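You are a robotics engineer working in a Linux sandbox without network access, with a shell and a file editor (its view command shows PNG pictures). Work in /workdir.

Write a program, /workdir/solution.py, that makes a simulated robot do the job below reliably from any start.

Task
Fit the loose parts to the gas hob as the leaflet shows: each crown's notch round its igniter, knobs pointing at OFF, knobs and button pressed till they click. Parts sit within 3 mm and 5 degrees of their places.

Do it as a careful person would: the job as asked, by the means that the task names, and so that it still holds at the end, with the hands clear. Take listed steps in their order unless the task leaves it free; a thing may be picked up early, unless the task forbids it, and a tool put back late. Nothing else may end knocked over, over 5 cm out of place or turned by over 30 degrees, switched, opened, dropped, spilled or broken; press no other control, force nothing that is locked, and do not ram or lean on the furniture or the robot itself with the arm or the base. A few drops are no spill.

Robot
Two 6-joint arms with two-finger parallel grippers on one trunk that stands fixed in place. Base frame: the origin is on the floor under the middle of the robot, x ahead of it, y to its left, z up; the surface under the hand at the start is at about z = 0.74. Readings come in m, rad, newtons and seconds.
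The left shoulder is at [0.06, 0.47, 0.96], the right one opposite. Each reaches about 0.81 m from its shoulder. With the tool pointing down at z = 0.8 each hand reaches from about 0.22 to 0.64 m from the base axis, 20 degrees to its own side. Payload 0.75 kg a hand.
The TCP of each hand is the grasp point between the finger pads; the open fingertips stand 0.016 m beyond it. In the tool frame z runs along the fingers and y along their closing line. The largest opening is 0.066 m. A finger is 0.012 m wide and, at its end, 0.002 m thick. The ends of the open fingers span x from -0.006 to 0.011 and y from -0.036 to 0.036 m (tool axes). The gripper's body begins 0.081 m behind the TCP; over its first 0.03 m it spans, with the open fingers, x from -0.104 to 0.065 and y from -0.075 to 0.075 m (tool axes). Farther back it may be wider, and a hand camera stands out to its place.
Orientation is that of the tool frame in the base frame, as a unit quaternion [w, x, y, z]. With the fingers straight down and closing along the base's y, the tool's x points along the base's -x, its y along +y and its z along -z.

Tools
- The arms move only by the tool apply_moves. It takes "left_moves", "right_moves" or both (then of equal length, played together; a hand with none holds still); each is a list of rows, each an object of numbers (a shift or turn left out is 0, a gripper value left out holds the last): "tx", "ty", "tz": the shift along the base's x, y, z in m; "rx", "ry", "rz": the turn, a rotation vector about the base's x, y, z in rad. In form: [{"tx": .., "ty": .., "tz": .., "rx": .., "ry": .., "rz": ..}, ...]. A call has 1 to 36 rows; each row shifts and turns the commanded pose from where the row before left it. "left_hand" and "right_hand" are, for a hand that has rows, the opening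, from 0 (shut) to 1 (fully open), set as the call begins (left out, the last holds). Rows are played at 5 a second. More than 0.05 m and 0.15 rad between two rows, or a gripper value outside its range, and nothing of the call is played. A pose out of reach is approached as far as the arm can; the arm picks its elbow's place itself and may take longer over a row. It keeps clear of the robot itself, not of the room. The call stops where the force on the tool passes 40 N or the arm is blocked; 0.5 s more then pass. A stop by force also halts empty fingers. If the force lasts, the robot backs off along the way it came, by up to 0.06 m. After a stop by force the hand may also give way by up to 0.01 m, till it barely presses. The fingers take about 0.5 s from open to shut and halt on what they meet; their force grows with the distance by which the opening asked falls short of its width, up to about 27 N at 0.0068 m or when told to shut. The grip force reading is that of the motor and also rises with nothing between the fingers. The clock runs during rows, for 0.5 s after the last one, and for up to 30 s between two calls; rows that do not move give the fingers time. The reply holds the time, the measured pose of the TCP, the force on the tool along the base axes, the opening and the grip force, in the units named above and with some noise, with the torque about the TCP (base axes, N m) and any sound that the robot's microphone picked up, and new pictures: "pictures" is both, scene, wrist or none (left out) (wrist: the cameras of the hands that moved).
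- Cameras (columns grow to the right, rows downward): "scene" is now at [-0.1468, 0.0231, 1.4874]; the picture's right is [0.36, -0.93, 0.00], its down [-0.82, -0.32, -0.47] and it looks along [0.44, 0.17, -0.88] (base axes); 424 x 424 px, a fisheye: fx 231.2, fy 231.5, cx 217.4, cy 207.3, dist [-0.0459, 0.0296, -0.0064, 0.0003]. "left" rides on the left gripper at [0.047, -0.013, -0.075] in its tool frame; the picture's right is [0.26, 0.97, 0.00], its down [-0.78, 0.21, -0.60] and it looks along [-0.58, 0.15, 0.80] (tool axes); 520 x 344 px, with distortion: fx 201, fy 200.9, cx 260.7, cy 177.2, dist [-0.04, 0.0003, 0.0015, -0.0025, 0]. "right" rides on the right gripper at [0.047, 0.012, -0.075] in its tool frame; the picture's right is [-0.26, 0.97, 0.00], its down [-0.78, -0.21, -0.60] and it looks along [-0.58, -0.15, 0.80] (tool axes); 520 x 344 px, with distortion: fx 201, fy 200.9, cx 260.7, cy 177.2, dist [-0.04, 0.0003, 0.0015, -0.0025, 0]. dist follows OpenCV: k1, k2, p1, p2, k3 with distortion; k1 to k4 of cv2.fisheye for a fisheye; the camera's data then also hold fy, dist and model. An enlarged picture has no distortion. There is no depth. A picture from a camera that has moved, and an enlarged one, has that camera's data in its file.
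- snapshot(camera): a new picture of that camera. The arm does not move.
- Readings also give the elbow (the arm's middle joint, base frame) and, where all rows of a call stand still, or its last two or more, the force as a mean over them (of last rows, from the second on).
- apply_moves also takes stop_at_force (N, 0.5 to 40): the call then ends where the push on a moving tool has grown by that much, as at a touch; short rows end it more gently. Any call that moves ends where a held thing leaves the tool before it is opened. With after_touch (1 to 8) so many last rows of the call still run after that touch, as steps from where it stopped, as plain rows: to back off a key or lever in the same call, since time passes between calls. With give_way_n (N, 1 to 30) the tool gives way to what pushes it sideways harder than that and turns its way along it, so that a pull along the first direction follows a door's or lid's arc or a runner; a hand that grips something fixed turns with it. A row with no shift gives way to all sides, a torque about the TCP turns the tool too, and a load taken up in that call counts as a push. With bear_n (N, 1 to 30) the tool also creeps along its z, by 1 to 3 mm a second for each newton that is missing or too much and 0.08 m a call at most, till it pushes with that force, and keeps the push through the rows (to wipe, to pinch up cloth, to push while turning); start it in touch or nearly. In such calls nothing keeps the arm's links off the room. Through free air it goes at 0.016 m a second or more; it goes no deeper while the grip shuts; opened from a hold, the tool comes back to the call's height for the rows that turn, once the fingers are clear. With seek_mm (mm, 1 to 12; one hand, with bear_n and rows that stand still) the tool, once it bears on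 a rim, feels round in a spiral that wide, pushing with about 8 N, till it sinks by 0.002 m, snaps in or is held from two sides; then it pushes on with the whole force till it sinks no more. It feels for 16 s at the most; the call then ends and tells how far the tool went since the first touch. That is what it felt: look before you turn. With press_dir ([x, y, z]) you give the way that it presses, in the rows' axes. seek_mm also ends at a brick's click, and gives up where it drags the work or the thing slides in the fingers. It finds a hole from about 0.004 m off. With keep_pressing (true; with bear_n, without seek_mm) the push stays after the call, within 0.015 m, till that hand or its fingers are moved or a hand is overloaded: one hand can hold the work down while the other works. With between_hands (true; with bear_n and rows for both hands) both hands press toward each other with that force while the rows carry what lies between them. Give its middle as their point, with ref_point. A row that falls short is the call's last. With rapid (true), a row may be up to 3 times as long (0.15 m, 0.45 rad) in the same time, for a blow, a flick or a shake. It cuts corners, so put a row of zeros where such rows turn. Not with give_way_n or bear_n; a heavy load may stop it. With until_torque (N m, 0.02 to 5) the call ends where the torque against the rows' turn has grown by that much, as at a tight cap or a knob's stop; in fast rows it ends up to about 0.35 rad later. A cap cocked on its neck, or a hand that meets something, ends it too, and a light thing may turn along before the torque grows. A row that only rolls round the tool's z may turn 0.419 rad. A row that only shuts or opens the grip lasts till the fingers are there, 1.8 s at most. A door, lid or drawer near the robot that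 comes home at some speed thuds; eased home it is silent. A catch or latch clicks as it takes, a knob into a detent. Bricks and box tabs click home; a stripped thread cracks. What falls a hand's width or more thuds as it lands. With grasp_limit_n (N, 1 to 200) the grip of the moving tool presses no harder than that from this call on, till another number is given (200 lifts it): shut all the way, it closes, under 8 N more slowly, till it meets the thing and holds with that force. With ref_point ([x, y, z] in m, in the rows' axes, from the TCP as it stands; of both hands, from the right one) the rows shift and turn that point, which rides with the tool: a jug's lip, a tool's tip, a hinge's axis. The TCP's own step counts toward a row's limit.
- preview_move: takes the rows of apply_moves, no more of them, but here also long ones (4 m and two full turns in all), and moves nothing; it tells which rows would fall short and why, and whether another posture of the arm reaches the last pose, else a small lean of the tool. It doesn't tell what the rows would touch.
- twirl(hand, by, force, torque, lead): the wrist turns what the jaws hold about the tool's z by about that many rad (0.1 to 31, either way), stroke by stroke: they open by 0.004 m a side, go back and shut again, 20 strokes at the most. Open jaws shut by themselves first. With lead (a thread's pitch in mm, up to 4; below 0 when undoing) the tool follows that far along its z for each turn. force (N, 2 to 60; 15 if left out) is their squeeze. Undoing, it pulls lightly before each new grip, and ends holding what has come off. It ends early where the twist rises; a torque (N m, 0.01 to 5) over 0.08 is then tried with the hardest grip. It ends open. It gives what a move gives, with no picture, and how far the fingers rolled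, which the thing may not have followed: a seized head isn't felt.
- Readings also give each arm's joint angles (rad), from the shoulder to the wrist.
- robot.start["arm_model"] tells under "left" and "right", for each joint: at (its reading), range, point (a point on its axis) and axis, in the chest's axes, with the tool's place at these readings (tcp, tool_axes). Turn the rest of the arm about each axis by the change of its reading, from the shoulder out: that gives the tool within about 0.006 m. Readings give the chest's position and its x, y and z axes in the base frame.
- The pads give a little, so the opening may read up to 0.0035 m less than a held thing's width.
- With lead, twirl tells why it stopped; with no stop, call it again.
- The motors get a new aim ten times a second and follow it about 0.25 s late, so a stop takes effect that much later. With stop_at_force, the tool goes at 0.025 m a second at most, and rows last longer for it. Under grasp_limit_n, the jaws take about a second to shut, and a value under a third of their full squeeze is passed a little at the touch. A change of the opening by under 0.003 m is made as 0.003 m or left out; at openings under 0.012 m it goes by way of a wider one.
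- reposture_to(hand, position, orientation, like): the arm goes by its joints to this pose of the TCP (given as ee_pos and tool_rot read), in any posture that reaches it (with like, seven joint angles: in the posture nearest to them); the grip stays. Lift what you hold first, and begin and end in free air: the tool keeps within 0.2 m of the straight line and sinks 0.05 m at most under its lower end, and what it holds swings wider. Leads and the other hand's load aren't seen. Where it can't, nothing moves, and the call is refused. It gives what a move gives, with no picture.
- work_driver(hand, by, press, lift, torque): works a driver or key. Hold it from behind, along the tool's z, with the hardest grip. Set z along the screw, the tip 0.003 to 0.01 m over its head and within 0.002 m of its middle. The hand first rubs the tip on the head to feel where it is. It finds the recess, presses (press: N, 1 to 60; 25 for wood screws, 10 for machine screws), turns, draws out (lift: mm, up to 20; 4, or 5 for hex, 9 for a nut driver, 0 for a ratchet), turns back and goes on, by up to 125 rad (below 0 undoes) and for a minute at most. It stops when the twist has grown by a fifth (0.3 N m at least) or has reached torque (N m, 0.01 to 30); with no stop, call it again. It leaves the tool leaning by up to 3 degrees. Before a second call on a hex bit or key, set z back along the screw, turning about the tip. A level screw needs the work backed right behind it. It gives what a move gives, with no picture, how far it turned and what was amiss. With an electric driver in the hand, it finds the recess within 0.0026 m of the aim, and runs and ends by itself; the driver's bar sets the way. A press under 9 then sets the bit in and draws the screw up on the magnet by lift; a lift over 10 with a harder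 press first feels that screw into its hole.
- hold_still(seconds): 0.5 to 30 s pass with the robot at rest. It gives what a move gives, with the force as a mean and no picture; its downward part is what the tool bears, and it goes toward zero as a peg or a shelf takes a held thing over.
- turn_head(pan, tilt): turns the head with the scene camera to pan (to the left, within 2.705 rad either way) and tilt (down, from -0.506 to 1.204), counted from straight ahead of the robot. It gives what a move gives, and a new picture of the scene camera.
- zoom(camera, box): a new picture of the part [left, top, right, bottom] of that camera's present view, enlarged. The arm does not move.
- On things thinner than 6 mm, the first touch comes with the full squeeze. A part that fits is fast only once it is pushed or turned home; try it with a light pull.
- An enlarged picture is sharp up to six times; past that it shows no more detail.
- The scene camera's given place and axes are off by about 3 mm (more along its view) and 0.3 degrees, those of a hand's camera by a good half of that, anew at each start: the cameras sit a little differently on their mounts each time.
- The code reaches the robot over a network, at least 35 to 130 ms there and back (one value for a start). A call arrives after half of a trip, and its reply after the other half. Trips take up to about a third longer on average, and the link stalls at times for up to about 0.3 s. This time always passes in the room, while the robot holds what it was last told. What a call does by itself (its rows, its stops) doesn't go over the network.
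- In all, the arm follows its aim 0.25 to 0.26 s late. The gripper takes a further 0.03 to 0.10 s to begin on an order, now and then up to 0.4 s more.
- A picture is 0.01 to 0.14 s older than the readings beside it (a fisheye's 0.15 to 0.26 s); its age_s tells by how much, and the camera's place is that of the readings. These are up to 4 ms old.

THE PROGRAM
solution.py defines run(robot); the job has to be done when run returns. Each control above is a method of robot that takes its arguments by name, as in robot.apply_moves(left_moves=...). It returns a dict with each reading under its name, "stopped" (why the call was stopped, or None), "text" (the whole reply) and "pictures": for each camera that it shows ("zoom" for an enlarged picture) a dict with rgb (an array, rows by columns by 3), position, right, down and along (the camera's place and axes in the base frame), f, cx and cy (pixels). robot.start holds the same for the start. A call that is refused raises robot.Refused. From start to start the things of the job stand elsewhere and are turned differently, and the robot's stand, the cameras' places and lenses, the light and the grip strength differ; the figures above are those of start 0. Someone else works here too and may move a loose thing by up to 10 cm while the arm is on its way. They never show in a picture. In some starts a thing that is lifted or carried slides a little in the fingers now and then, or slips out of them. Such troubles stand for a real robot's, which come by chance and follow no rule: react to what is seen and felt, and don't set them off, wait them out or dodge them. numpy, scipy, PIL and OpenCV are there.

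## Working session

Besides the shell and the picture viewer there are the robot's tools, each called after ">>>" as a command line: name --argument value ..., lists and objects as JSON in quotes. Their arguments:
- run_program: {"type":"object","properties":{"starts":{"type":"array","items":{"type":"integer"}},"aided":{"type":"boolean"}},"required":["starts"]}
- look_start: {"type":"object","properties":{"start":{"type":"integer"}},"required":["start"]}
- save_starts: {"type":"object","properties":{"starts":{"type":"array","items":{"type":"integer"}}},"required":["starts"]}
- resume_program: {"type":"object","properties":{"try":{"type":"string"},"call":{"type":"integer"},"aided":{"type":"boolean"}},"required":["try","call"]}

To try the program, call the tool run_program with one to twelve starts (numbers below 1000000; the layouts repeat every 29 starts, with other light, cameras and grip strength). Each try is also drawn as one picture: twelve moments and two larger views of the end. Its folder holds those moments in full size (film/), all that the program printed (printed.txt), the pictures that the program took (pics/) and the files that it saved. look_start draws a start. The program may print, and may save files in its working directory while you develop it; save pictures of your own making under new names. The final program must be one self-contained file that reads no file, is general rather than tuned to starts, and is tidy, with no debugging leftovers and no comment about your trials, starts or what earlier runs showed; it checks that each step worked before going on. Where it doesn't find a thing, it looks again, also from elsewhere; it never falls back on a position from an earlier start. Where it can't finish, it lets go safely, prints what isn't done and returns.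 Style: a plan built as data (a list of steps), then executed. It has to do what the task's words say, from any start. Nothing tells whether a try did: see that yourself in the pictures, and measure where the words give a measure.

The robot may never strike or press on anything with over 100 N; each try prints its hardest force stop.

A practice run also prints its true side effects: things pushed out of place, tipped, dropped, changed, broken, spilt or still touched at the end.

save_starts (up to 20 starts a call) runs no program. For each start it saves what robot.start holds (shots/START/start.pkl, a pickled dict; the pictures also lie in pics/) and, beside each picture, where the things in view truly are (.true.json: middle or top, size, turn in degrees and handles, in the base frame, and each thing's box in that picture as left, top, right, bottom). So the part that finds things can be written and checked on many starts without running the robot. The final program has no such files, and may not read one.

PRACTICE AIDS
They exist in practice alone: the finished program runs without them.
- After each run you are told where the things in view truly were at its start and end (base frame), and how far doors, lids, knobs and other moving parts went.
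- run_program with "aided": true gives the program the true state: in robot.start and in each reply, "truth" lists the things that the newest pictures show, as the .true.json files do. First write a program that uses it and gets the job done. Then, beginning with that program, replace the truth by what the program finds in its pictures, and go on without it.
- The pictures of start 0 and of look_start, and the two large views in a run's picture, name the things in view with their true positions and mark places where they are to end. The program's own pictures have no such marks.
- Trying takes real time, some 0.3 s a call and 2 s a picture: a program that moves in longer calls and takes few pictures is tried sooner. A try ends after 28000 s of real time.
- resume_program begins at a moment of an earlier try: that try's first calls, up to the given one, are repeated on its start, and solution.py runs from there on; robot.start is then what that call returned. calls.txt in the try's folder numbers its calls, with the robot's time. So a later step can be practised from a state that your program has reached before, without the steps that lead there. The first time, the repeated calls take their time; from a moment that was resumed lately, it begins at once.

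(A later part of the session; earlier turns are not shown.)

```bash
cd /workdir && cat src/g_parts.py
```

```text
# -------------------------------------------------------------- the parts
# A part's frame lies in the middle of its foot; x points to its notch, its pointer or one of its bars.

# How well a picture has to match a part that is expected there, and one that lies in an unlikely way.
TRACKED, CERTAIN = 0.42, 0.62


class Kind:
    """What is known of a kind of part. Lengths are given in mm."""

    period = 0.0          # the turn after which it looks the same; 0 for a round part
    pitch = 2 * np.pi     # the turn after which it looks the same but for its mark
    clear_mark = 0.4      # how clearly its mark has to show to be trusted
    clearer_mark = 0.0    # how much more clearly, if that goes against a known turn
    least_mark = 1.0      # and how much of it
    clicks = False
    headings = [0.0]      # the turns in which it is searched for

    def __init__(self, name, radius, height, level, width, hold):
        self.name = name
        self.proper, self.toppled = self, []      # the same part as it should stand, and as it shouldn't
        self.radius, self.height, self.level, self.width, self.hold = mm(radius, height, level, width, hold)
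        self.approach, self.release = np.minimum(self.width + mm(20, 12), WIDEST)
        # The outline is the same all round. The mark tells the turn; gaps are edges that the mark leaves out.
        self.outline, self.mark, self.gaps, self.trim = Shape(), Shape(), Shape(), Shape()
        self.plan = self.outline
        self.blocks = [drum(radius, 0, height)]
        self.posts = [np.r_[0, 0, self.radius, self.height]]

    @cached_property
    def shape(self):
        shape = Shape()
        for edges in (self.outline, self.mark, self.trim):
            shape.include(edges, np.eye(4))
        return shape

    @cached_property
    def grasps(self):
        """Tool poses in the part's frame, by their turn about the part and by their tilt."""
        tools = [pose(hold - rotation @ PAD, rotation) for hold, rotation in self.holds()]
        return np.array([[pose(rotation=about_z(yaw)) @ tool for tool in tools] for yaw in self.turns()])

    def holds(self):
        return [(self.hold * UP, tool_rotation(0, tilt)) for tilt in TILTS]

    def turns(self):
        return np.arange(24) * 15 * DEG

    def colour(self, picture, place, radius):
        """The colour on a circle at the height of the part's top."""
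        pixels = picture.pixels(carry(place, drum(radius / MM, self.height / MM, self.height / MM)))
        seen = picture.sample(pixels[None])[0][picture.shows(pixels)]
        return np.median(seen, axis=0) if len(seen) else np.full(3, np.nan)

    def stands_out(self, picture, place):
        """The colour of the part's top less that of what lies round it."""
        return self.colour(picture, place, 0.6 * self.radius) - self.colour(picture, place, 1.2 * self.radius + 4 * MM)

    def shows_bore(self, picture, place):
        return (self.colour(picture, place, MM) - self.colour(picture, place, 6.5 * MM))[0] < -0.3

    def fit(self, picture, expected, covariance, keep=0, turn_known=False):
        """The part's fit, and whether it bears out the turn; if it doesn't, the part keeps the expected one."""
        fit = fit_shape([picture], self.shape if turn_known else self.outline, expected, covariance, keep)
        if not self.period:
            return fit, True
        change = heading(inverse(expected) @ fit.place)
        fit.place = turned(fit.place, wrap(change, self.pitch) - change)
        place, mark = self.turn_by_mark(picture, fit.place, turn_known)
        if mark < self.clear_mark:
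            return fit, False
        expected = turned(expected, heading(inverse(expected) @ place))
        fits = [refine([picture], self.shape, turned(place, angle), expected, covariance, (5, 3, 2, 1.5))
                for angle in (0, -2.5 * DEG, 2.5 * DEG)]
        return max(fits, key=lambda fit: fit.count), True

    def turn_by_mark(self, picture, place, turn_known):
        """The part at this place in the camera's frame, turned to where its mark shows best; and how clearly."""
        eye = inverse(place)[:3, 3]
        marks = np.vstack([self.mark.rows, self.gaps.rows])
        weights = np.r_[self.mark.rows[:, 13], -self.gaps.rows[:, 13]]
        yaws = np.arange(-self.period / 2, self.period / 2, 1.5 * DEG)
        turns = turn(yaws[:, None] * UP).transpose(0, 2, 1)
        points, outward, facing = (marks[:, k:k + 3] @ turns for k in (0, 6, 9))
        inner, outer = (picture.pixels(carry(place, points + step * outward)) for step in mm(-1.3, 1.3))
        seen = (picture.shows(inner) & picture.shows(outer) & (np.sum(facing * (eye - points), axis=-1) >= 0)
                & ~self.outline.hides(points.reshape(-1, 3), eye, 1.0 * MM).reshape(points.shape[:2]))
        clear = np.tanh(contrast(picture.sample(outer) - picture.sample(inner), marks[:, 12]) / 0.2)
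        marking = 1.0 * (weights > 0)
        scores = (clear * seen) @ weights / np.maximum(seen @ marking, self.least_mark * marking.sum())
        scores -= self.clearer_mark * turn_known * (np.abs(yaws) > 9 * DEG)
        best = np.argmax(ndimage.uniform_filter1d(scores, 3, mode="wrap"))
        return turned(place, yaws[best]), scores[best]

    def is_there(self, picture, fit):
        """Whether a fit shows such a part where one is expected."""
        return fit.matched > TRACKED

    def looks_right(self, picture, fit, marked):
        """Whether a fit at a place where nothing was known shows such a part."""
        return fit.matched > 0.5 and marked


class Crown(Kind):
    period, pitch = 2 * np.pi, 15 * DEG
    clear_mark, clearer_mark = 0.45, 0.2
    NOTCH = 11.1 * DEG

    def __init__(self, size, body):
        super().__init__(f"{size} crown", body + 7.5, 23, 22.5, 2 * body, 21.5)
        for radius, z, weight, facing in [(body - 1, 23, 1, (0, 0)), (body - 0.3, 22.4, 0.5, (1, 0.3)),
                                          (body - 11.1, 23, 1, (0, 0)), (body - 12.3, 21.7, 0.5, (-1, 0.3)),
                                          (body + 7.5, 9.1, 1, (0, 0)), (body + 7.5, 7.1, 0.3, (1, -0.3))]:
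            self.outline.circle(mm(0, 0, z), radius * MM, ANY, weight, facing, step=2 * MM)
        self.outline.ring(mm(0, 0, 7), *mm(15, body - 0.5, body - 12.5))
        self.gaps.circle(mm(0, 0, 9.1), self.radius, ANY, 0.3, arc=(-0.7 * self.NOTCH, 0.7 * self.NOTCH))
        port, wall = Shape(), (1, 0, -0.3)
        for side, z in ((1, 21.9), (-1, 17.1)):
            axes = about_z(side * self.NOTCH)
            self.mark.line(axes @ mm(body + 1, 0, 11.5), axes @ mm(body + 6.5, 0, 9.4), -side * axes[:, 1], step=0.7 * MM)
            port.line(mm(body, 0.9 * side, 17.6), mm(body, 0.9 * side, 21.4), [0, side, 0], DARK, 0.5, wall)
            port.line(mm(body, -0.6, z), mm(body, 0.6, z), side * UP, DARK, 0.2, wall)
        for angle in np.arange(24) * self.pitch:
            self.trim.include(port, pose(rotation=about_z(angle)))
        self.blocks = [drum(body + 7.5, 7, 9), drum(body, 7, 23), drum(body - 9, 0, 7)]
        self.posts = [mm(0, 0, body + 7.5, 10), mm(0, 0, body, 23)]

    def looks_right(self, picture, fit, marked):
        return fit.matched > 0.55


class Cap(Kind):
    def __init__(self, size, radius):
        super().__init__(f"{size} cap", radius, 12, 10, 2 * radius, 10.5)
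        self.outline.circle(mm(0, 0, 12), self.radius - 3 * MM, ANY, 0.6, step=2 * MM)
        self.outline.circle(mm(0, 0, 10), self.radius, facing=(1, 1.2), step=2 * MM)
        self.outline.circle(mm(0, 0, 6), self.radius, ANY, 0.5, NEAR, step=2 * MM)
        self.blocks = [drum(radius, 6, 12), drum(radius - 15, 0, 6)]

    def looks_right(self, picture, fit, marked):
        brighter, warmer, _ = self.stands_out(picture, fit.place)
        return fit.matched > 0.5 and (brighter < -0.3 or (brighter < 0 and warmer < -0.1))


class Support(Kind):
    period = np.pi / 2
    least_mark = 0.25

    def __init__(self):
        super().__init__("pan support", 74.5, 46, 13, 6, 43.5)
        for radius, shade, top, bottom in ((71.5, DARK, FAR, NEAR), (65.7, LIGHT, NEAR, FAR)):
            self.outline.circle(mm(0, 0, 16.1), radius * MM, shade, facing=top)
            self.outline.circle(mm(0, 0, 9.4), radius * MM, shade, facing=bottom)
        bar = Shape()
        for start, end, outward in [((24, 2.7), (68, 2.7), (0, 1, 0)), ((24, -2.7), (68, -2.7), (0, -1, 0)),
                                    ((22, -1.5), (22, 1.5), (-1, 0, 0))]:
            bar.line(mm(*start, 45.5), mm(*end, 45.5), outward, DARK, facing=-np.array(outward), step=2 * MM)
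            bar.line(mm(*start, 37.3), mm(*end, 37.3), outward, DARK, facing=outward, step=2 * MM)
        self.blocks, self.posts = [], []
        for angle in self.turns():
            place = pose(rotation=about_z(angle))
            self.mark.include(bar, place)
            self.blocks += [carry(place, box((22, 74), (-3, 3), (37, 46))), carry(place, box((63, 74), (-4, 4), (0, 46)))]
            self.posts += [np.r_[about_z(angle)[:2, 0] * r, mm(4, 46)] for r in mm(*range(25, 75, 5))]
        for angle in np.arange(16) * np.pi / 8:
            self.blocks.append(box((64.5, 71.5), (-14, 14), (9, 16)) @ about_z(angle).T)
        self.posts += [np.r_[about_z(angle)[:2, 0] * 68.5 * MM, mm(4, 16)] for angle in np.arange(72) * 5 * DEG]

    def holds(self):
        return [([along, 0, self.hold], tool_rotation(yaw, tilt))
                for along in mm(30, 54) for yaw in (0, np.pi) for tilt in TILTS]

    def turns(self):
        return np.arange(4) * np.pi / 2


class PushFit(Kind):
    """A small part with a bore in its foot. Its profile gives radius and height of foot, seam, shoulder and top."""

    clicks = True

    def __init__(self, name, profile):
        (radius, _), *_, (_, level), (_, height) = profile
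        super().__init__(name, radius, height, level, 2 * radius, 12)
        self.profile = profile
        self.blocks = [np.vstack([drum(radius, z, z) for radius, z in profile])]
        on_side = OnSide(self)
        self.toppled = [OnHead(self, on_side), on_side]

    def is_there(self, picture, fit):
        return fit.matched > TRACKED and not self.shows_bore(picture, fit.place)


class Knob(PushFit):
    period = 2 * np.pi
    clear_mark = 0.7

    def __init__(self):
        super().__init__("knob", [(18, 0), (18, 12.6), (16.5, 22.9), (15, 24)])
        for (radius, z), weight, facing in zip(self.profile, (0.7, 0.4, 1, 0.7), (NEAR, (1, 0.15), (1, 1), (0, 0))):
            self.outline.circle(mm(0, 0, z), radius * MM, ANY, weight, facing, step=1.5 * MM)
        for side in (1, -1):
            self.mark.line(mm(4.5, side * 1.63, 24.5), mm(13.5, side * 1.63, 24.5), [0, side, 0], LIGHT, step=0.7 * MM)
        self.mark.line(mm(2.9, -1, 24.5), mm(2.9, 1, 24.5), [-1, 0, 0], LIGHT)

    @staticmethod
    def has_colour(difference):
        return difference[0] < -0.15 or difference[1] < -0.15


class Button(PushFit):
    def __init__(self):
        super().__init__("spark button", [(9, 0), (9, 8.9), (9, 14.9), (8, 16)])
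        for radius, z, weight, facing in [(9, 0, 1, NEAR), (9, 14.9, 1, (1, 1)), (8, 16, 0.7, (0, 0))]:
            self.outline.circle(mm(0, 0, z), radius * MM, ANY, weight, facing, step=MM)

    @staticmethod
    def has_colour(difference):
        return difference[2] > 0.12

    def is_there(self, picture, fit):
        return super().is_there(picture, fit) and self.stands_out(picture, fit.place)[2] > 0.035

    def looks_right(self, picture, fit, marked):
        return fit.matched > 0.3 and self.has_colour(self.stands_out(picture, fit.place))


class Toppled(Kind):
    """A push fit that has fallen over about y. Tipped back as far as a hand can, it drops into its next stance."""

    def __init__(self, proper, next_stance, fall, radius, height, level, hold):
        super().__init__(f"toppled {proper.name}", radius, height, level, proper.width / MM, hold)
        self.proper, self.next_stance = proper, next_stance
        lie = self.resting(fall)
        self.tipped = self.resting(fall - np.ptp(TILTS)) @ inverse(lie)
        self.blocks = [carry(lie, block) for block in proper.blocks]
        edges = Shape()
        foot, seam, shoulder, _ = proper.profile
        for (radius, z), facing in [(foot, NEAR), (foot, (0, -1)), (seam, NEAR), (shoulder, NEAR), (shoulder, (0, 1))]:
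            edges.circle(mm(0, 0, z), radius * MM, ANY, 0.5, facing, step=MM)
        edges.circle(mm(0, 0, 1.5), 3 * MM, DARK, facing=(0, -1))
        self.outline.include(edges, lie)

    def resting(self, fall):
        """The place of the proper part with its middle over the origin, fallen by this much and touching the floor."""
        place = pose(rotation=about_y(fall)) @ pose(-self.proper.height / 2 * UP)
        return shifted(place, -carry(place, self.proper.blocks[0])[:, 2].min() * UP)

    def looks_right(self, picture, fit, marked):
        return self.is_there(picture, fit)


class OnHead(Toppled):
    def __init__(self, proper, next_stance):
        radius, height = proper.radius / MM, proper.height / MM
        super().__init__(proper, next_stance, np.pi, radius, height, height, height - 5)

    def is_there(self, picture, fit):
        return (fit.matched > TRACKED and self.shows_bore(picture, fit.place)
                and self.proper.has_colour(self.stands_out(picture, fit.place)))


class OnSide(Toppled):
    period = 2 * np.pi
    headings = np.arange(18) * 10 * DEG

    def __init__(self, proper):
        radius, half = proper.radius / MM, proper.height / MM / 2
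        super().__init__(proper, proper, np.pi / 2, np.hypot(radius, half), 2 * radius, radius, radius + 2)
        self.plan = Shape()
        for side in (1, -1):
            corners = [mm(z - half, side * across, radius) for across, z in proper.profile[:-1]]
            for start, end in zip(corners, corners[1:]):
                self.plan.line(start, end, [0, side, 0], step=MM)
        self.outline.include(self.plan, np.eye(4))
        for side in (1, -1):
            self.plan.line(mm(side * half, 2 - radius, radius), mm(side * half, radius - 2, radius), [side, 0, 0], step=MM)

    def holds(self):
        hold = [11 * MM - self.proper.height / 2, 0, self.hold]
        return [(hold, tool_rotation(yaw, tilt)) for yaw in (0, np.pi) for tilt in TILTS]

    def turns(self):
        return np.zeros(1)

    def fit(self, picture, expected, covariance, keep=0, turn_known=False):
        fits = [fit_shape([picture], self.outline, turned(expected, angle), covariance, keep)
                for angle in np.arange(1 if turn_known else 4) * np.pi / 2]
        return max(fits, key=lambda fit: fit.matched), True

    def is_there(self, picture, fit):
        middle = fit.place @ pose(-self.level * UP)
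        difference = self.colour(picture, middle, 0.4 * self.level) - self.colour(picture, middle, 1.2 * self.radius)
        return fit.matched > 0.5 and self.proper.has_colour(difference)


CROWNS = {"small": Crown("small", 22), "medium": Crown("medium", 29)}
CAPS = {"small": Cap("small", 24), "medium": Cap("medium", 31)}
SUPPORT, KNOB, BUTTON = Support(), Knob(), Button()
CAP_RISE = 15 * MM        # from a crown's foot to that of its cap


@dataclass(eq=False)
class Part:
    kind: Kind
    place: np.ndarray
    turn_known: bool
    step: object = None       # the step that it is meant for

    @property
    def top(self):
        return carry(self.place, self.kind.height * UP)

    @property
    def surroundings(self):
        return carry(self.place, drum(self.kind.radius / MM + 12, 0, self.kind.height / MM))


def fit_under_cap(picture, kind, seat, cap_kind, cap):
    """The fit of a crown of which only the flange shows; its seat and its cap are given in the camera's frame."""
    picture.cover(cap_kind.blocks, cap)
    expected = pose(cap[:3, 3] - CAP_RISE * seat[:3, 2], seat[:3, :3])
    axes = both_axes(seat[:3, :3])
    covariance = axes @ spread(1.1 * MM, 0.5 * DEG, 8 * DEG, 1.5 * MM) @ axes.T
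    place = fit_shape([picture], kind.outline, expected, covariance, 8).place
    place = turned(place, -heading(inverse(expected) @ place))
    fits = [refine([picture], kind.shape, turned(place, angle), expected, covariance, (4, 3, 2, 1.5))
            for angle in np.arange(-7.5, 8, 1.5) * DEG]
    return max(fits, key=lambda fit: fit.count)


def spot(picture, kind, centre, reach, doubt, keep=0):
    """What looks like a part of this kind round centre, at its level: (how well it matches, the part)."""
    sightings = []
    cell = max(1.2 * MM, kind.radius / 35)
    for score, place in search(picture, kind.plan, kind.level, centre, reach, kind.headings, cell)[:8]:
        expected, covariance = picture.expect(place, doubt)
        whole = len(kind.outline.seen_from(inverse(expected)[:3, 3]))
        if score > 0.3 and len(visible_edges(picture, kind.outline, expected)) > 0.6 * whole:
            fit, marked = kind.fit(picture, expected, covariance, keep)
            if kind.looks_right(picture, fit, marked):
                sightings.append((fit.matched, Part(kind, picture.camera @ fit.place, not kind.period)))
    return sightings
```

>>> run_program --starts '[58,59,60,61,62,63,64,65,66,67]'

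```text
start 58: the program ran to its end; ended at 1358 s after 970 calls; force stops 1, the hardest at 40 N; side effects: none; picture: runs/023_start58/film.png
truly, at the start (base frame, m): medium burner crown middle [0.565, -0.045, 0.751], turned -83.0 degrees; medium burner cap middle [0.379, -0.324, 0.746], turned -61.0 degrees; pan support middle [0.342, 0.635, 0.763], turned -93.0 degrees; medium burner crown middle [0.296, -0.009, 0.751], turned -101.0 degrees; medium burner cap middle [0.594, -0.14, 0.746], turned -74.0 degrees; pan support middle [0.513, 0.645, 0.763], turned -98.0 degrees; small burner crown middle [0.455, -0.009, 0.751], turned -142.0 degrees; small burner cap middle [0.358, -0.126, 0.746], turned -170.0 degrees; pan support middle [0.456, 0.842, 0.763], turned 156.0 degrees; hob knob middle [0.274, -0.134, 0.752], turned -26.0 degrees; hob knob middle [0.331, -0.204, 0.752], turned 177.0 degrees; hob knob middle [0.524, -0.334, 0.752], turned 150.0 degrees; spark button cap middle [0.475, -0.154, 0.748], turned 39.0 degrees; gas hob middle [0.44, 0.3, 0.773], turned -90.0 degrees
truly, at the end (base frame, m): medium burner crown middle [0.527, 0.166, 0.798], turned -90.0 degrees; medium burner cap middle [0.526, 0.445, 0.81], turned 44.0 degrees; pan support middle [0.353, 0.36, 0.809], turned -180.0 degrees; medium burner crown middle [0.527, 0.446, 0.798], turned -90.0 degrees; medium burner cap middle [0.526, 0.167, 0.81], turned 45.0 degrees; pan support middle [0.528, 0.446, 0.809], turned 180.0 degrees; small burner crown middle [0.352, 0.36, 0.798], turned -89.0 degrees; small burner cap middle [0.351, 0.36, 0.81], turned -110.0 degrees; pan support middle [0.528, 0.166, 0.809], turned 90.0 degrees; hob knob middle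 [0.302, 0.161, 0.801], turned -90.0 degrees; hob knob middle [0.302, 0.216, 0.801], turned -90.0 degrees; hob knob middle [0.302, 0.106, 0.801], turned -91.0 degrees; spark button cap middle [0.385, 0.106, 0.797], turned 68.0 degrees; gas hob middle [0.44, 0.301, 0.773], turned -90.0 degrees

start 59: the program ran to its end; ended at 1288 s after 931 calls; force stops 0; side effects: none; picture: runs/023_start59/film.png
truly, at the start (base frame, m): medium burner crown middle [0.521, -0.085, 0.751], turned -103.0 degrees; medium burner cap middle [0.446, -0.358, 0.746], turned -8.0 degrees; pan support middle [0.33, 0.611, 0.763], turned -71.0 degrees; medium burner crown middle [0.303, -0.095, 0.751], turned -159.0 degrees; medium burner cap middle [0.57, -0.255, 0.746], turned -98.0 degrees; pan support middle [0.603, 0.611, 0.763], turned -128.0 degrees; small burner crown middle [0.41, -0.093, 0.751], turned -89.0 degrees; small burner cap middle [0.661, -0.302, 0.746], turned 70.0 degrees; pan support middle [0.423, 0.816, 0.763], turned 93.0 degrees; hob knob middle [0.293, -0.192, 0.752], turned -31.0 degrees; hob knob middle [0.404, -0.175, 0.752], turned 64.0 degrees; hob knob middle [0.485, -0.17, 0.752], turned 91.0 degrees; spark button cap middle [0.363, -0.227, 0.748], turned 14.0 degrees; gas hob middle [0.44, 0.25, 0.773], turned -90.0 degrees
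truly, at the end (base frame, m): medium burner crown middle [0.527, 0.114, 0.798], turned -91.0 degrees; medium burner cap middle [0.527, 0.394, 0.81], turned 83.0 degrees; pan support middle [0.528, 0.394, 0.809], turned 180.0 degrees; medium burner crown middle [0.528, 0.394, 0.798], turned -89.0 degrees; medium burner cap middle [0.527, 0.114, 0.81], turned -23.0 degrees; pan support middle [0.528, 0.115, 0.809], turned 180.0 degrees; small burner crown middle [0.353, 0.31, 0.798], turned -90.0 degrees; small burner cap middle [0.353, 0.31, 0.81], turned 131.0 degrees; pan support middle [0.352, 0.311, 0.809], turned 0.0 degrees; hob knob middle [0.302, 0.055, 0.801], turned -90.0 degrees; hob knob middle [0.302, 0.11, 0.801], turned -90.0 degrees; hob knob middle [0.302, 0.165, 0.801], turned -91.0 degrees; spark button cap middle [0.385, 0.055, 0.797], turned -45.0 degrees; gas hob middle [0.44, 0.25, 0.773], turned -90.0 degrees

start 60: the program ran to its end; ended at 1219 s after 871 calls; force stops 0; side effects: none; picture: runs/023_start60/film.png
truly, at the start (base frame, m): medium burner crown middle [0.517, 0.073, 0.751], turned 71.0 degrees; medium burner cap middle [0.682, -0.108, 0.746], turned -143.0 degrees; pan support middle [0.345, 0.773, 0.763], turned -96.0 degrees; medium burner crown middle [0.31, 0.054, 0.751], turned -150.0 degrees; medium burner cap middle [0.541, -0.077, 0.746], turned -131.0 degrees; pan support middle [0.582, 0.757, 0.763], turned -71.0 degrees; small burner crown middle [0.408, 0.032, 0.751], turned -92.0 degrees; small burner cap middle [0.422, -0.164, 0.746], turned 1.0 degrees; pan support middle [0.423, 0.948, 0.763], turned 179.0 degrees; hob knob middle [0.278, -0.118, 0.752], turned 172.0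 degrees; hob knob middle [0.423, -0.231, 0.752], turned -169.0 degrees; hob knob middle [0.386, -0.071, 0.752], turned -7.0 degrees; spark button cap middle [0.29, -0.211, 0.748], turned -165.0 degrees; gas hob middle [0.44, 0.4, 0.773], turned -90.0 degrees
truly, at the end (base frame, m): medium burner crown middle [0.527, 0.265, 0.798], turned -90.0 degrees; medium burner cap middle [0.526, 0.266, 0.81], turned 22.0 degrees; pan support middle [0.352, 0.46, 0.809], turned 180.0 degrees; medium burner crown middle [0.527, 0.545, 0.798], turned -90.0 degrees; medium burner cap middle [0.526, 0.545, 0.81], turned -27.0 degrees; pan support middle [0.529, 0.264, 0.809], turned 180.0 degrees; small burner crown middle [0.351, 0.46, 0.798], turned -90.0 degrees; small burner cap middle [0.35, 0.459, 0.81], turned 106.0 degrees; pan support middle [0.529, 0.546, 0.809], turned 180.0 degrees; hob knob middle [0.302, 0.315, 0.801], turned -89.0 degrees; hob knob middle [0.302, 0.26, 0.801], turned -90.0 degrees; hob knob middle [0.302, 0.205, 0.801], turned -90.0 degrees; spark button cap middle [0.385, 0.205, 0.797], turned 106.0 degrees; gas hob middle [0.44, 0.4, 0.773], turned -90.0 degrees

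start 61: the program ran to its end; ended at 1185 s after 842 calls; force stops 0; side effects: none; picture: runs/023_start61/film.png
truly, at the start (base frame, m): medium burner crown middle [0.592, 0.098, 0.751], turned 164.0 degrees; medium burner cap middle [0.404, -0.025, 0.746], turned -2.0 degrees; pan support middle [0.341, 0.758, 0.763], turned -91.0 degrees; medium burner crown middle [0.287, 0.088, 0.751], turned -146.0 degrees; medium burner cap middle [0.573, -0.08, 0.746], turned -176.0 degrees; pan support middle [0.627, 0.753, 0.763], turned -113.0 degrees; small burner crown middle [0.489, 0.066, 0.751], turned -95.0 degrees; small burner cap middle [0.324, -0.022, 0.746], turned -75.0 degrees; pan support middle [0.45, 0.979, 0.763], turned -172.0 degrees; hob knob middle [0.296, -0.131, 0.752], turned 44.0 degrees; hob knob middle [0.402, -0.131, 0.752], turned -125.0 degrees; hob knob middle [0.487, -0.017, 0.752], turned -145.0 degrees; spark button cap middle [0.52, -0.183, 0.748], turned 50.0 degrees; gas hob middle [0.44, 0.4, 0.773], turned -90.0 degrees
truly, at the end (base frame, m): medium burner crown middle [0.528, 0.265, 0.798], turned -91.0 degrees; medium burner cap middle [0.527, 0.545, 0.81], turned -151.0 degrees; pan support middle [0.352, 0.459, 0.809], turned -180.0 degrees; medium burner crown middle [0.527, 0.545, 0.798], turned -90.0 degrees; medium burner cap middle [0.528, 0.265, 0.81], turned -86.0 degrees; pan support middle [0.529, 0.265, 0.809], turned -180.0 degrees; small burner crown middle [0.351, 0.46, 0.798], turned -90.0 degrees; small burner cap middle [0.35, 0.46, 0.81], turned -166.0 degrees; pan support middle [0.529, 0.545, 0.809], turned 90.0 degrees; hob knob middle [0.302, 0.26, 0.801], turned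 -89.0 degrees; hob knob middle [0.302, 0.205, 0.801], turned -90.0 degrees; hob knob middle [0.302, 0.315, 0.801], turned -89.0 degrees; spark button cap middle [0.385, 0.205, 0.797], turned 97.0 degrees; gas hob middle [0.44, 0.4, 0.773], turned -90.0 degrees

start 62: the program ran to its end; ended at 1411 s after 978 calls; force stops 1, the hardest at 45 N; side effects: none; picture: runs/023_start62/film.png
truly, at the start (base frame, m): medium burner crown middle [0.697, -0.176, 0.751], turned 15.0 degrees; medium burner cap middle [0.559, -0.311, 0.746], turned -43.0 degrees; pan support middle [0.387, 0.503, 0.763], turned -93.0 degrees; medium burner crown middle [0.456, -0.187, 0.751], turned -168.0 degrees; medium burner cap middle [0.701, -0.3, 0.746], turned -12.0 degrees; pan support middle [0.608, 0.503, 0.763], turned -113.0 degrees; small burner crown middle [0.556, -0.161, 0.751], turned -169.0 degrees; small burner cap middle [0.39, -0.455, 0.746], turned -4.0 degrees; pan support middle [0.57, 0.712, 0.763], turned -91.0 degrees; hob knob middle [0.358, -0.327, 0.752], turned -172.0 degrees; hob knob middle [0.367, -0.192, 0.752], turned -126.0 degrees; hob knob middle [0.468, -0.295, 0.752], turned -138.0 degrees; spark button cap middle [0.632, -0.403, 0.748], turned -131.0 degrees; gas hob middle [0.49, 0.15, 0.773], turned -90.0 degrees
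truly, at the end (base frame, m): medium burner crown middle [0.577, 0.015, 0.798], turned -94.0 degrees; medium burner cap middle [0.577, 0.296, 0.81], turned -13.0 degrees; pan support middle [0.402, 0.21, 0.809], turned 180.0 degrees; medium burner cap middle [0.577, 0.014, 0.81], turned -12.0 degrees; pan support middle [0.578, 0.295, 0.809], turned -180.0 degrees; small burner cap middle [0.401, 0.21, 0.81], turned 163.0 degrees; pan support middle [0.579, 0.014, 0.809], turned -90.0 degrees; hob knob middle [0.352, 0.065, 0.801], turned -91.0 degrees; hob knob middle [0.352, 0.01, 0.801], turned -90.0 degrees; hob knob middle [0.352, -0.045, 0.801], turned -90.0 degrees; spark button cap middle [0.435, -0.045, 0.797], turned -87.0 degrees

start 63: the program ran to its end; ended at 1068 s after 789 calls; force stops 0; side effects: none; picture: runs/023_start63/film.png
truly, at the start (base frame, m): medium burner crown middle [0.592, 0.087, 0.751], turned -56.0 degrees; medium burner cap middle [0.419, -0.02, 0.746], turned -178.0 degrees; pan support middle [0.348, 0.756, 0.763], turned -88.0 degrees; medium burner crown middle [0.312, 0.091, 0.751], turned 48.0 degrees; medium burner cap middle [0.569, -0.124, 0.746], turned 92.0 degrees; pan support middle [0.542, 0.785, 0.763], turned -126.0 degrees; small burner crown middle [0.446, 0.065, 0.751], turned -74.0 degrees; small burner cap middle [0.479, -0.238, 0.746], turned 145.0 degrees; pan support middle [0.421, 1.001, 0.763], turned 119.0 degrees; hob knob middle [0.283, -0.131, 0.752], turned -130.0 degrees; hob knob middle [0.313, -0.201, 0.752], turned 104.0 degrees; hob knob middle [0.444, -0.16, 0.752], turned -81.0 degrees; spark button cap middle [0.313, -0.015, 0.748], turned 180.0 degrees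; gas hob middle [0.44, 0.4, 0.773], turned -90.0 degrees; gas hob leaflet middle [0.786, 0.458, 0.873], turned -89.0 degrees
truly, at the end (base frame, m): medium burner crown middle [0.527, 0.266, 0.798], turned -90.0 degrees; medium burner cap middle [0.527, 0.545, 0.81], turned -148.0 degrees; pan support middle [0.353, 0.459, 0.809], turned 180.0 degrees; medium burner crown middle [0.527, 0.545, 0.798], turned -90.0 degrees; medium burner cap middle [0.527, 0.266, 0.81], turned 152.0 degrees; pan support middle [0.529, 0.545, 0.809], turned -90.0 degrees; small burner crown middle [0.351, 0.46, 0.798], turned -90.0 degrees; small burner cap middle [0.351, 0.46, 0.81], turned -81.0 degrees; pan support middle [0.528, 0.264, 0.809], turned 0.0 degrees; hob knob middle [0.302, 0.315, 0.801], turned -90.0 degrees; hob knob middle [0.302, 0.26, 0.801], turned -90.0 degrees; hob knob middle [0.302, 0.205, 0.801], turned -90.0 degrees; spark button cap middle [0.385, 0.205, 0.797], turned 154.0 degrees; gas hob middle [0.44, 0.4, 0.773], turned -90.0 degrees

start 64: the program ran to its end; ended at 1114 s after 814 calls; force stops 0; side effects: none; picture: runs/023_start64/film.png
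truly, at the start (base frame, m): medium burner crown middle [0.67, 0.136, 0.751], turned -46.0 degrees; medium burner cap middle [0.587, -0.127, 0.746], turned 65.0 degrees; pan support middle [0.291, 0.744, 0.763], turned -94.0 degrees; medium burner crown middle [0.302, 0.067, 0.751], turned -2.0 degrees; medium burner cap middle [0.411, -0.053, 0.746], turned 10.0 degrees; pan support middle [0.541, 0.766, 0.763], turned -97.0 degrees; small burner crown middle [0.435, 0.073, 0.751], turned -152.0 degrees; small burner cap middle [0.234, -0.099, 0.746], turned 123.0 degrees; pan support middle [0.349, 0.915, 0.763], turned 174.0 degrees; hob knob middle [0.409, -0.196, 0.752], turned 30.0 degrees; hob knob middle [0.263, -0.008, 0.752], turned -90.0 degrees; hob knob middle [0.564, 0.016, 0.752], turned 128.0 degrees; spark button cap middle [0.25, -0.16, 0.748], turned 23.0 degrees; gas hob middle [0.39, 0.4, 0.773], turned -90.0 degrees
truly, at the end (base frame, m): medium burner crown middle [0.478, 0.264, 0.798], turned -91.0 degrees; medium burner cap middle [0.477, 0.264, 0.81], turned -99.0 degrees; pan support middle [0.301, 0.461, 0.809], turned -180.0 degrees; medium burner crown middle [0.477, 0.544, 0.798], turned -90.0 degrees; medium burner cap middle [0.477, 0.544, 0.81], turned -5.0 degrees; pan support middle [0.479, 0.265, 0.809], turned 180.0 degrees; small burner crown middle [0.301, 0.461, 0.798], turned -90.0 degrees; small burner cap middle [0.301, 0.461, 0.81], turned 79.0 degrees; pan support middle [0.477, 0.545, 0.809], turned 180.0 degrees; hob knob middle [0.252, 0.26, 0.801], turned -91.0 degrees; hob knob middle [0.252, 0.205, 0.801], turned -90.0 degrees; hob knob middle [0.252, 0.315, 0.801], turned -90.0 degrees; spark button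 cap middle [0.335, 0.205, 0.797], turned -64.0 degrees; gas hob middle [0.39, 0.4, 0.773], turned -90.0 degrees

start 65: the program ran to its end; ended at 1439 s after 881 calls; force stops 0; side effects: none; picture: runs/023_start65/film.png
truly, at the start (base frame, m): medium burner crown middle [0.612, -0.088, 0.751], turned 161.0 degrees; medium burner cap middle [0.487, -0.209, 0.746], turned 95.0 degrees; pan support middle [0.386, 0.594, 0.763], turned -92.0 degrees; medium burner crown middle [0.324, -0.083, 0.751], turned 105.0 degrees; medium burner cap middle [0.336, -0.265, 0.746], turned 77.0 degrees; pan support middle [0.651, 0.63, 0.763], turned -120.0 degrees; small burner crown middle [0.447, -0.061, 0.751], turned -87.0 degrees; small burner cap middle [0.542, -0.343, 0.746], turned -10.0 degrees; pan support middle [0.428, 0.803, 0.763], turned -8.0 degrees; hob knob middle [0.389, -0.18, 0.752], turned 157.0 degrees; hob knob middle [0.415, -0.255, 0.752], turned -120.0 degrees; hob knob middle [0.394, -0.383, 0.752], turned 36.0 degrees; spark button cap middle [0.593, -0.285, 0.748], turned -87.0 degrees; gas hob middle [0.49, 0.25, 0.773], turned -90.0 degrees
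truly, at the end (base frame, m): medium burner cap middle [0.576, 0.396, 0.81], turned 125.0 degrees; pan support middle [0.402, 0.309, 0.809], turned 180.0 degrees; medium burner crown middle [0.386, -0.015, 0.77], turned -178.0 degrees; medium burner cap middle [0.336, -0.265, 0.746], turned 77.0 degrees; pan support middle [0.651, 0.63, 0.763], turned -120.0 degrees; small burner cap middle [0.401, 0.311, 0.81], turned 110.0 degrees; pan support middle [0.577, 0.394, 0.809], turned -90.0 degrees; hob knob middle [0.352, 0.055, 0.801], turned -90.0 degrees; hob knob middle [0.352, 0.11, 0.801], turned -90.0 degrees; hob knob middle [0.352, 0.165, 0.801], turned -91.0 degrees; spark button cap middle [0.435, 0.055, 0.797], turned -87.0 degrees; gas hob middle [0.49, 0.25, 0.773], turned -90.0 degrees
Not done: rear right crown (no medium crown was found)
Not done: rear right cap (not seen to be right)
Not done: rear right pan support (not seen to be right)

start 66: the program ran to its end; ended at 1281 s after 888 calls; force stops 0; side effects: none; picture: runs/023_start66/film.png
truly, at the start (base frame, m): medium burner crown middle [0.577, -0.031, 0.751], turned -36.0 degrees; medium burner cap middle [0.482, -0.131, 0.746], turned 178.0 degrees; pan support middle [0.369, 0.687, 0.763], turned 162.0 degrees; medium burner crown middle [0.361, -0.073, 0.751], turned 23.0 degrees; medium burner cap middle [0.617, -0.133, 0.746], turned 100.0 degrees; pan support middle [0.604, 0.656, 0.763], turned -108.0 degrees; small burner crown middle [0.468, -0.013, 0.751], turned -50.0 degrees; small burner cap middle [0.347, -0.311, 0.746], turned -120.0 degrees; pan support middle [0.541, 0.898, 0.763], turned -142.0 degrees; hob knob middle [0.344,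 -0.195, 0.752], turned -23.0 degrees; hob knob middle [0.5, -0.233, 0.752], turned -139.0 degrees; hob knob middle [0.633, -0.298, 0.752], turned -21.0 degrees; spark button cap middle [0.281, -0.139, 0.748], turned 179.0 degrees; gas hob middle [0.49, 0.3, 0.773], turned -90.0 degrees
truly, at the end (base frame, m): medium burner crown middle [0.577, 0.166, 0.798], turned -90.0 degrees; medium burner cap middle [0.579, 0.445, 0.81], turned -62.0 degrees; pan support middle [0.401, 0.36, 0.809], turned 90.0 degrees; medium burner crown middle [0.578, 0.446, 0.798], turned -90.0 degrees; medium burner cap middle [0.577, 0.166, 0.81], turned -130.0 degrees; pan support middle [0.578, 0.444, 0.809], turned 180.0 degrees; small burner crown middle [0.402, 0.36, 0.798], turned -89.0 degrees; small burner cap middle [0.402, 0.361, 0.81], turned 180.0 degrees; pan support middle [0.578, 0.165, 0.809], turned 90.0 degrees; hob knob middle [0.352, 0.16, 0.801], turned -90.0 degrees; hob knob middle [0.352, 0.105, 0.801], turned -90.0 degrees; hob knob middle [0.352, 0.215, 0.801], turned -89.0 degrees; spark button cap middle [0.435, 0.105, 0.797], turned -168.0 degrees; gas hob middle [0.49, 0.3, 0.773], turned -90.0 degrees

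start 67: the program ran to its end; ended at 1141 s after 819 calls; force stops 0; side effects: none; picture: runs/023_start67/film.png
truly, at the start (base frame, m): medium burner crown middle [0.532, 0.031, 0.751], turned -5.0 degrees; medium burner cap middle [0.286, -0.206, 0.746], turned -32.0 degrees; pan support middle [0.348, 0.725, 0.763], turned -88.0 degrees; medium burner crown middle [0.299, 0.055, 0.751], turned 178.0 degrees; medium burner cap middle [0.549, -0.209, 0.746], turned 112.0 degrees; pan support middle [0.561, 0.704, 0.763], turned -84.0 degrees; small burner crown middle [0.43, 0.023, 0.751], turned -97.0 degrees; small burner cap middle [0.457, -0.066, 0.746], turned -170.0 degrees; pan support middle [0.483, 0.9, 0.763], turned -88.0 degrees; hob knob middle [0.267, -0.041, 0.752], turned -98.0 degrees; hob knob middle [0.326, -0.045, 0.752], turned 94.0 degrees; hob knob middle [0.396, -0.176, 0.752], turned -111.0 degrees; spark button cap middle [0.607, -0.071, 0.748], turned -56.0 degrees; gas hob middle [0.44, 0.35, 0.773], turned -90.0 degrees
truly, at the end (base frame, m): medium burner crown middle [0.528, 0.216, 0.798], turned -91.0 degrees; medium burner cap middle [0.529, 0.216, 0.81], turned 86.0 degrees; pan support middle [0.353, 0.411, 0.809], turned 180.0 degrees; medium burner crown middle [0.527, 0.495, 0.798], turned -90.0 degrees; medium burner cap middle [0.527, 0.495, 0.81], turned 157.0 degrees; pan support middle [0.528, 0.496, 0.809], turned -90.0 degrees; small burner crown middle [0.353, 0.41, 0.798], turned -90.0 degrees; small burner cap middle [0.351, 0.411, 0.816], turned 16.0 degrees; pan support middle [0.527, 0.215, 0.809], turned 180.0 degrees; hob knob middle [0.302, 0.155, 0.801], turned -89.0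 degrees; hob knob middle [0.302, 0.21, 0.801], turned -92.0 degrees; hob knob middle [0.302, 0.265, 0.801], turned -91.0 degrees; spark button cap middle [0.385, 0.155, 0.797], turned 33.0 degrees; gas hob middle [0.44, 0.35, 0.773], turned -90.0 degrees
```

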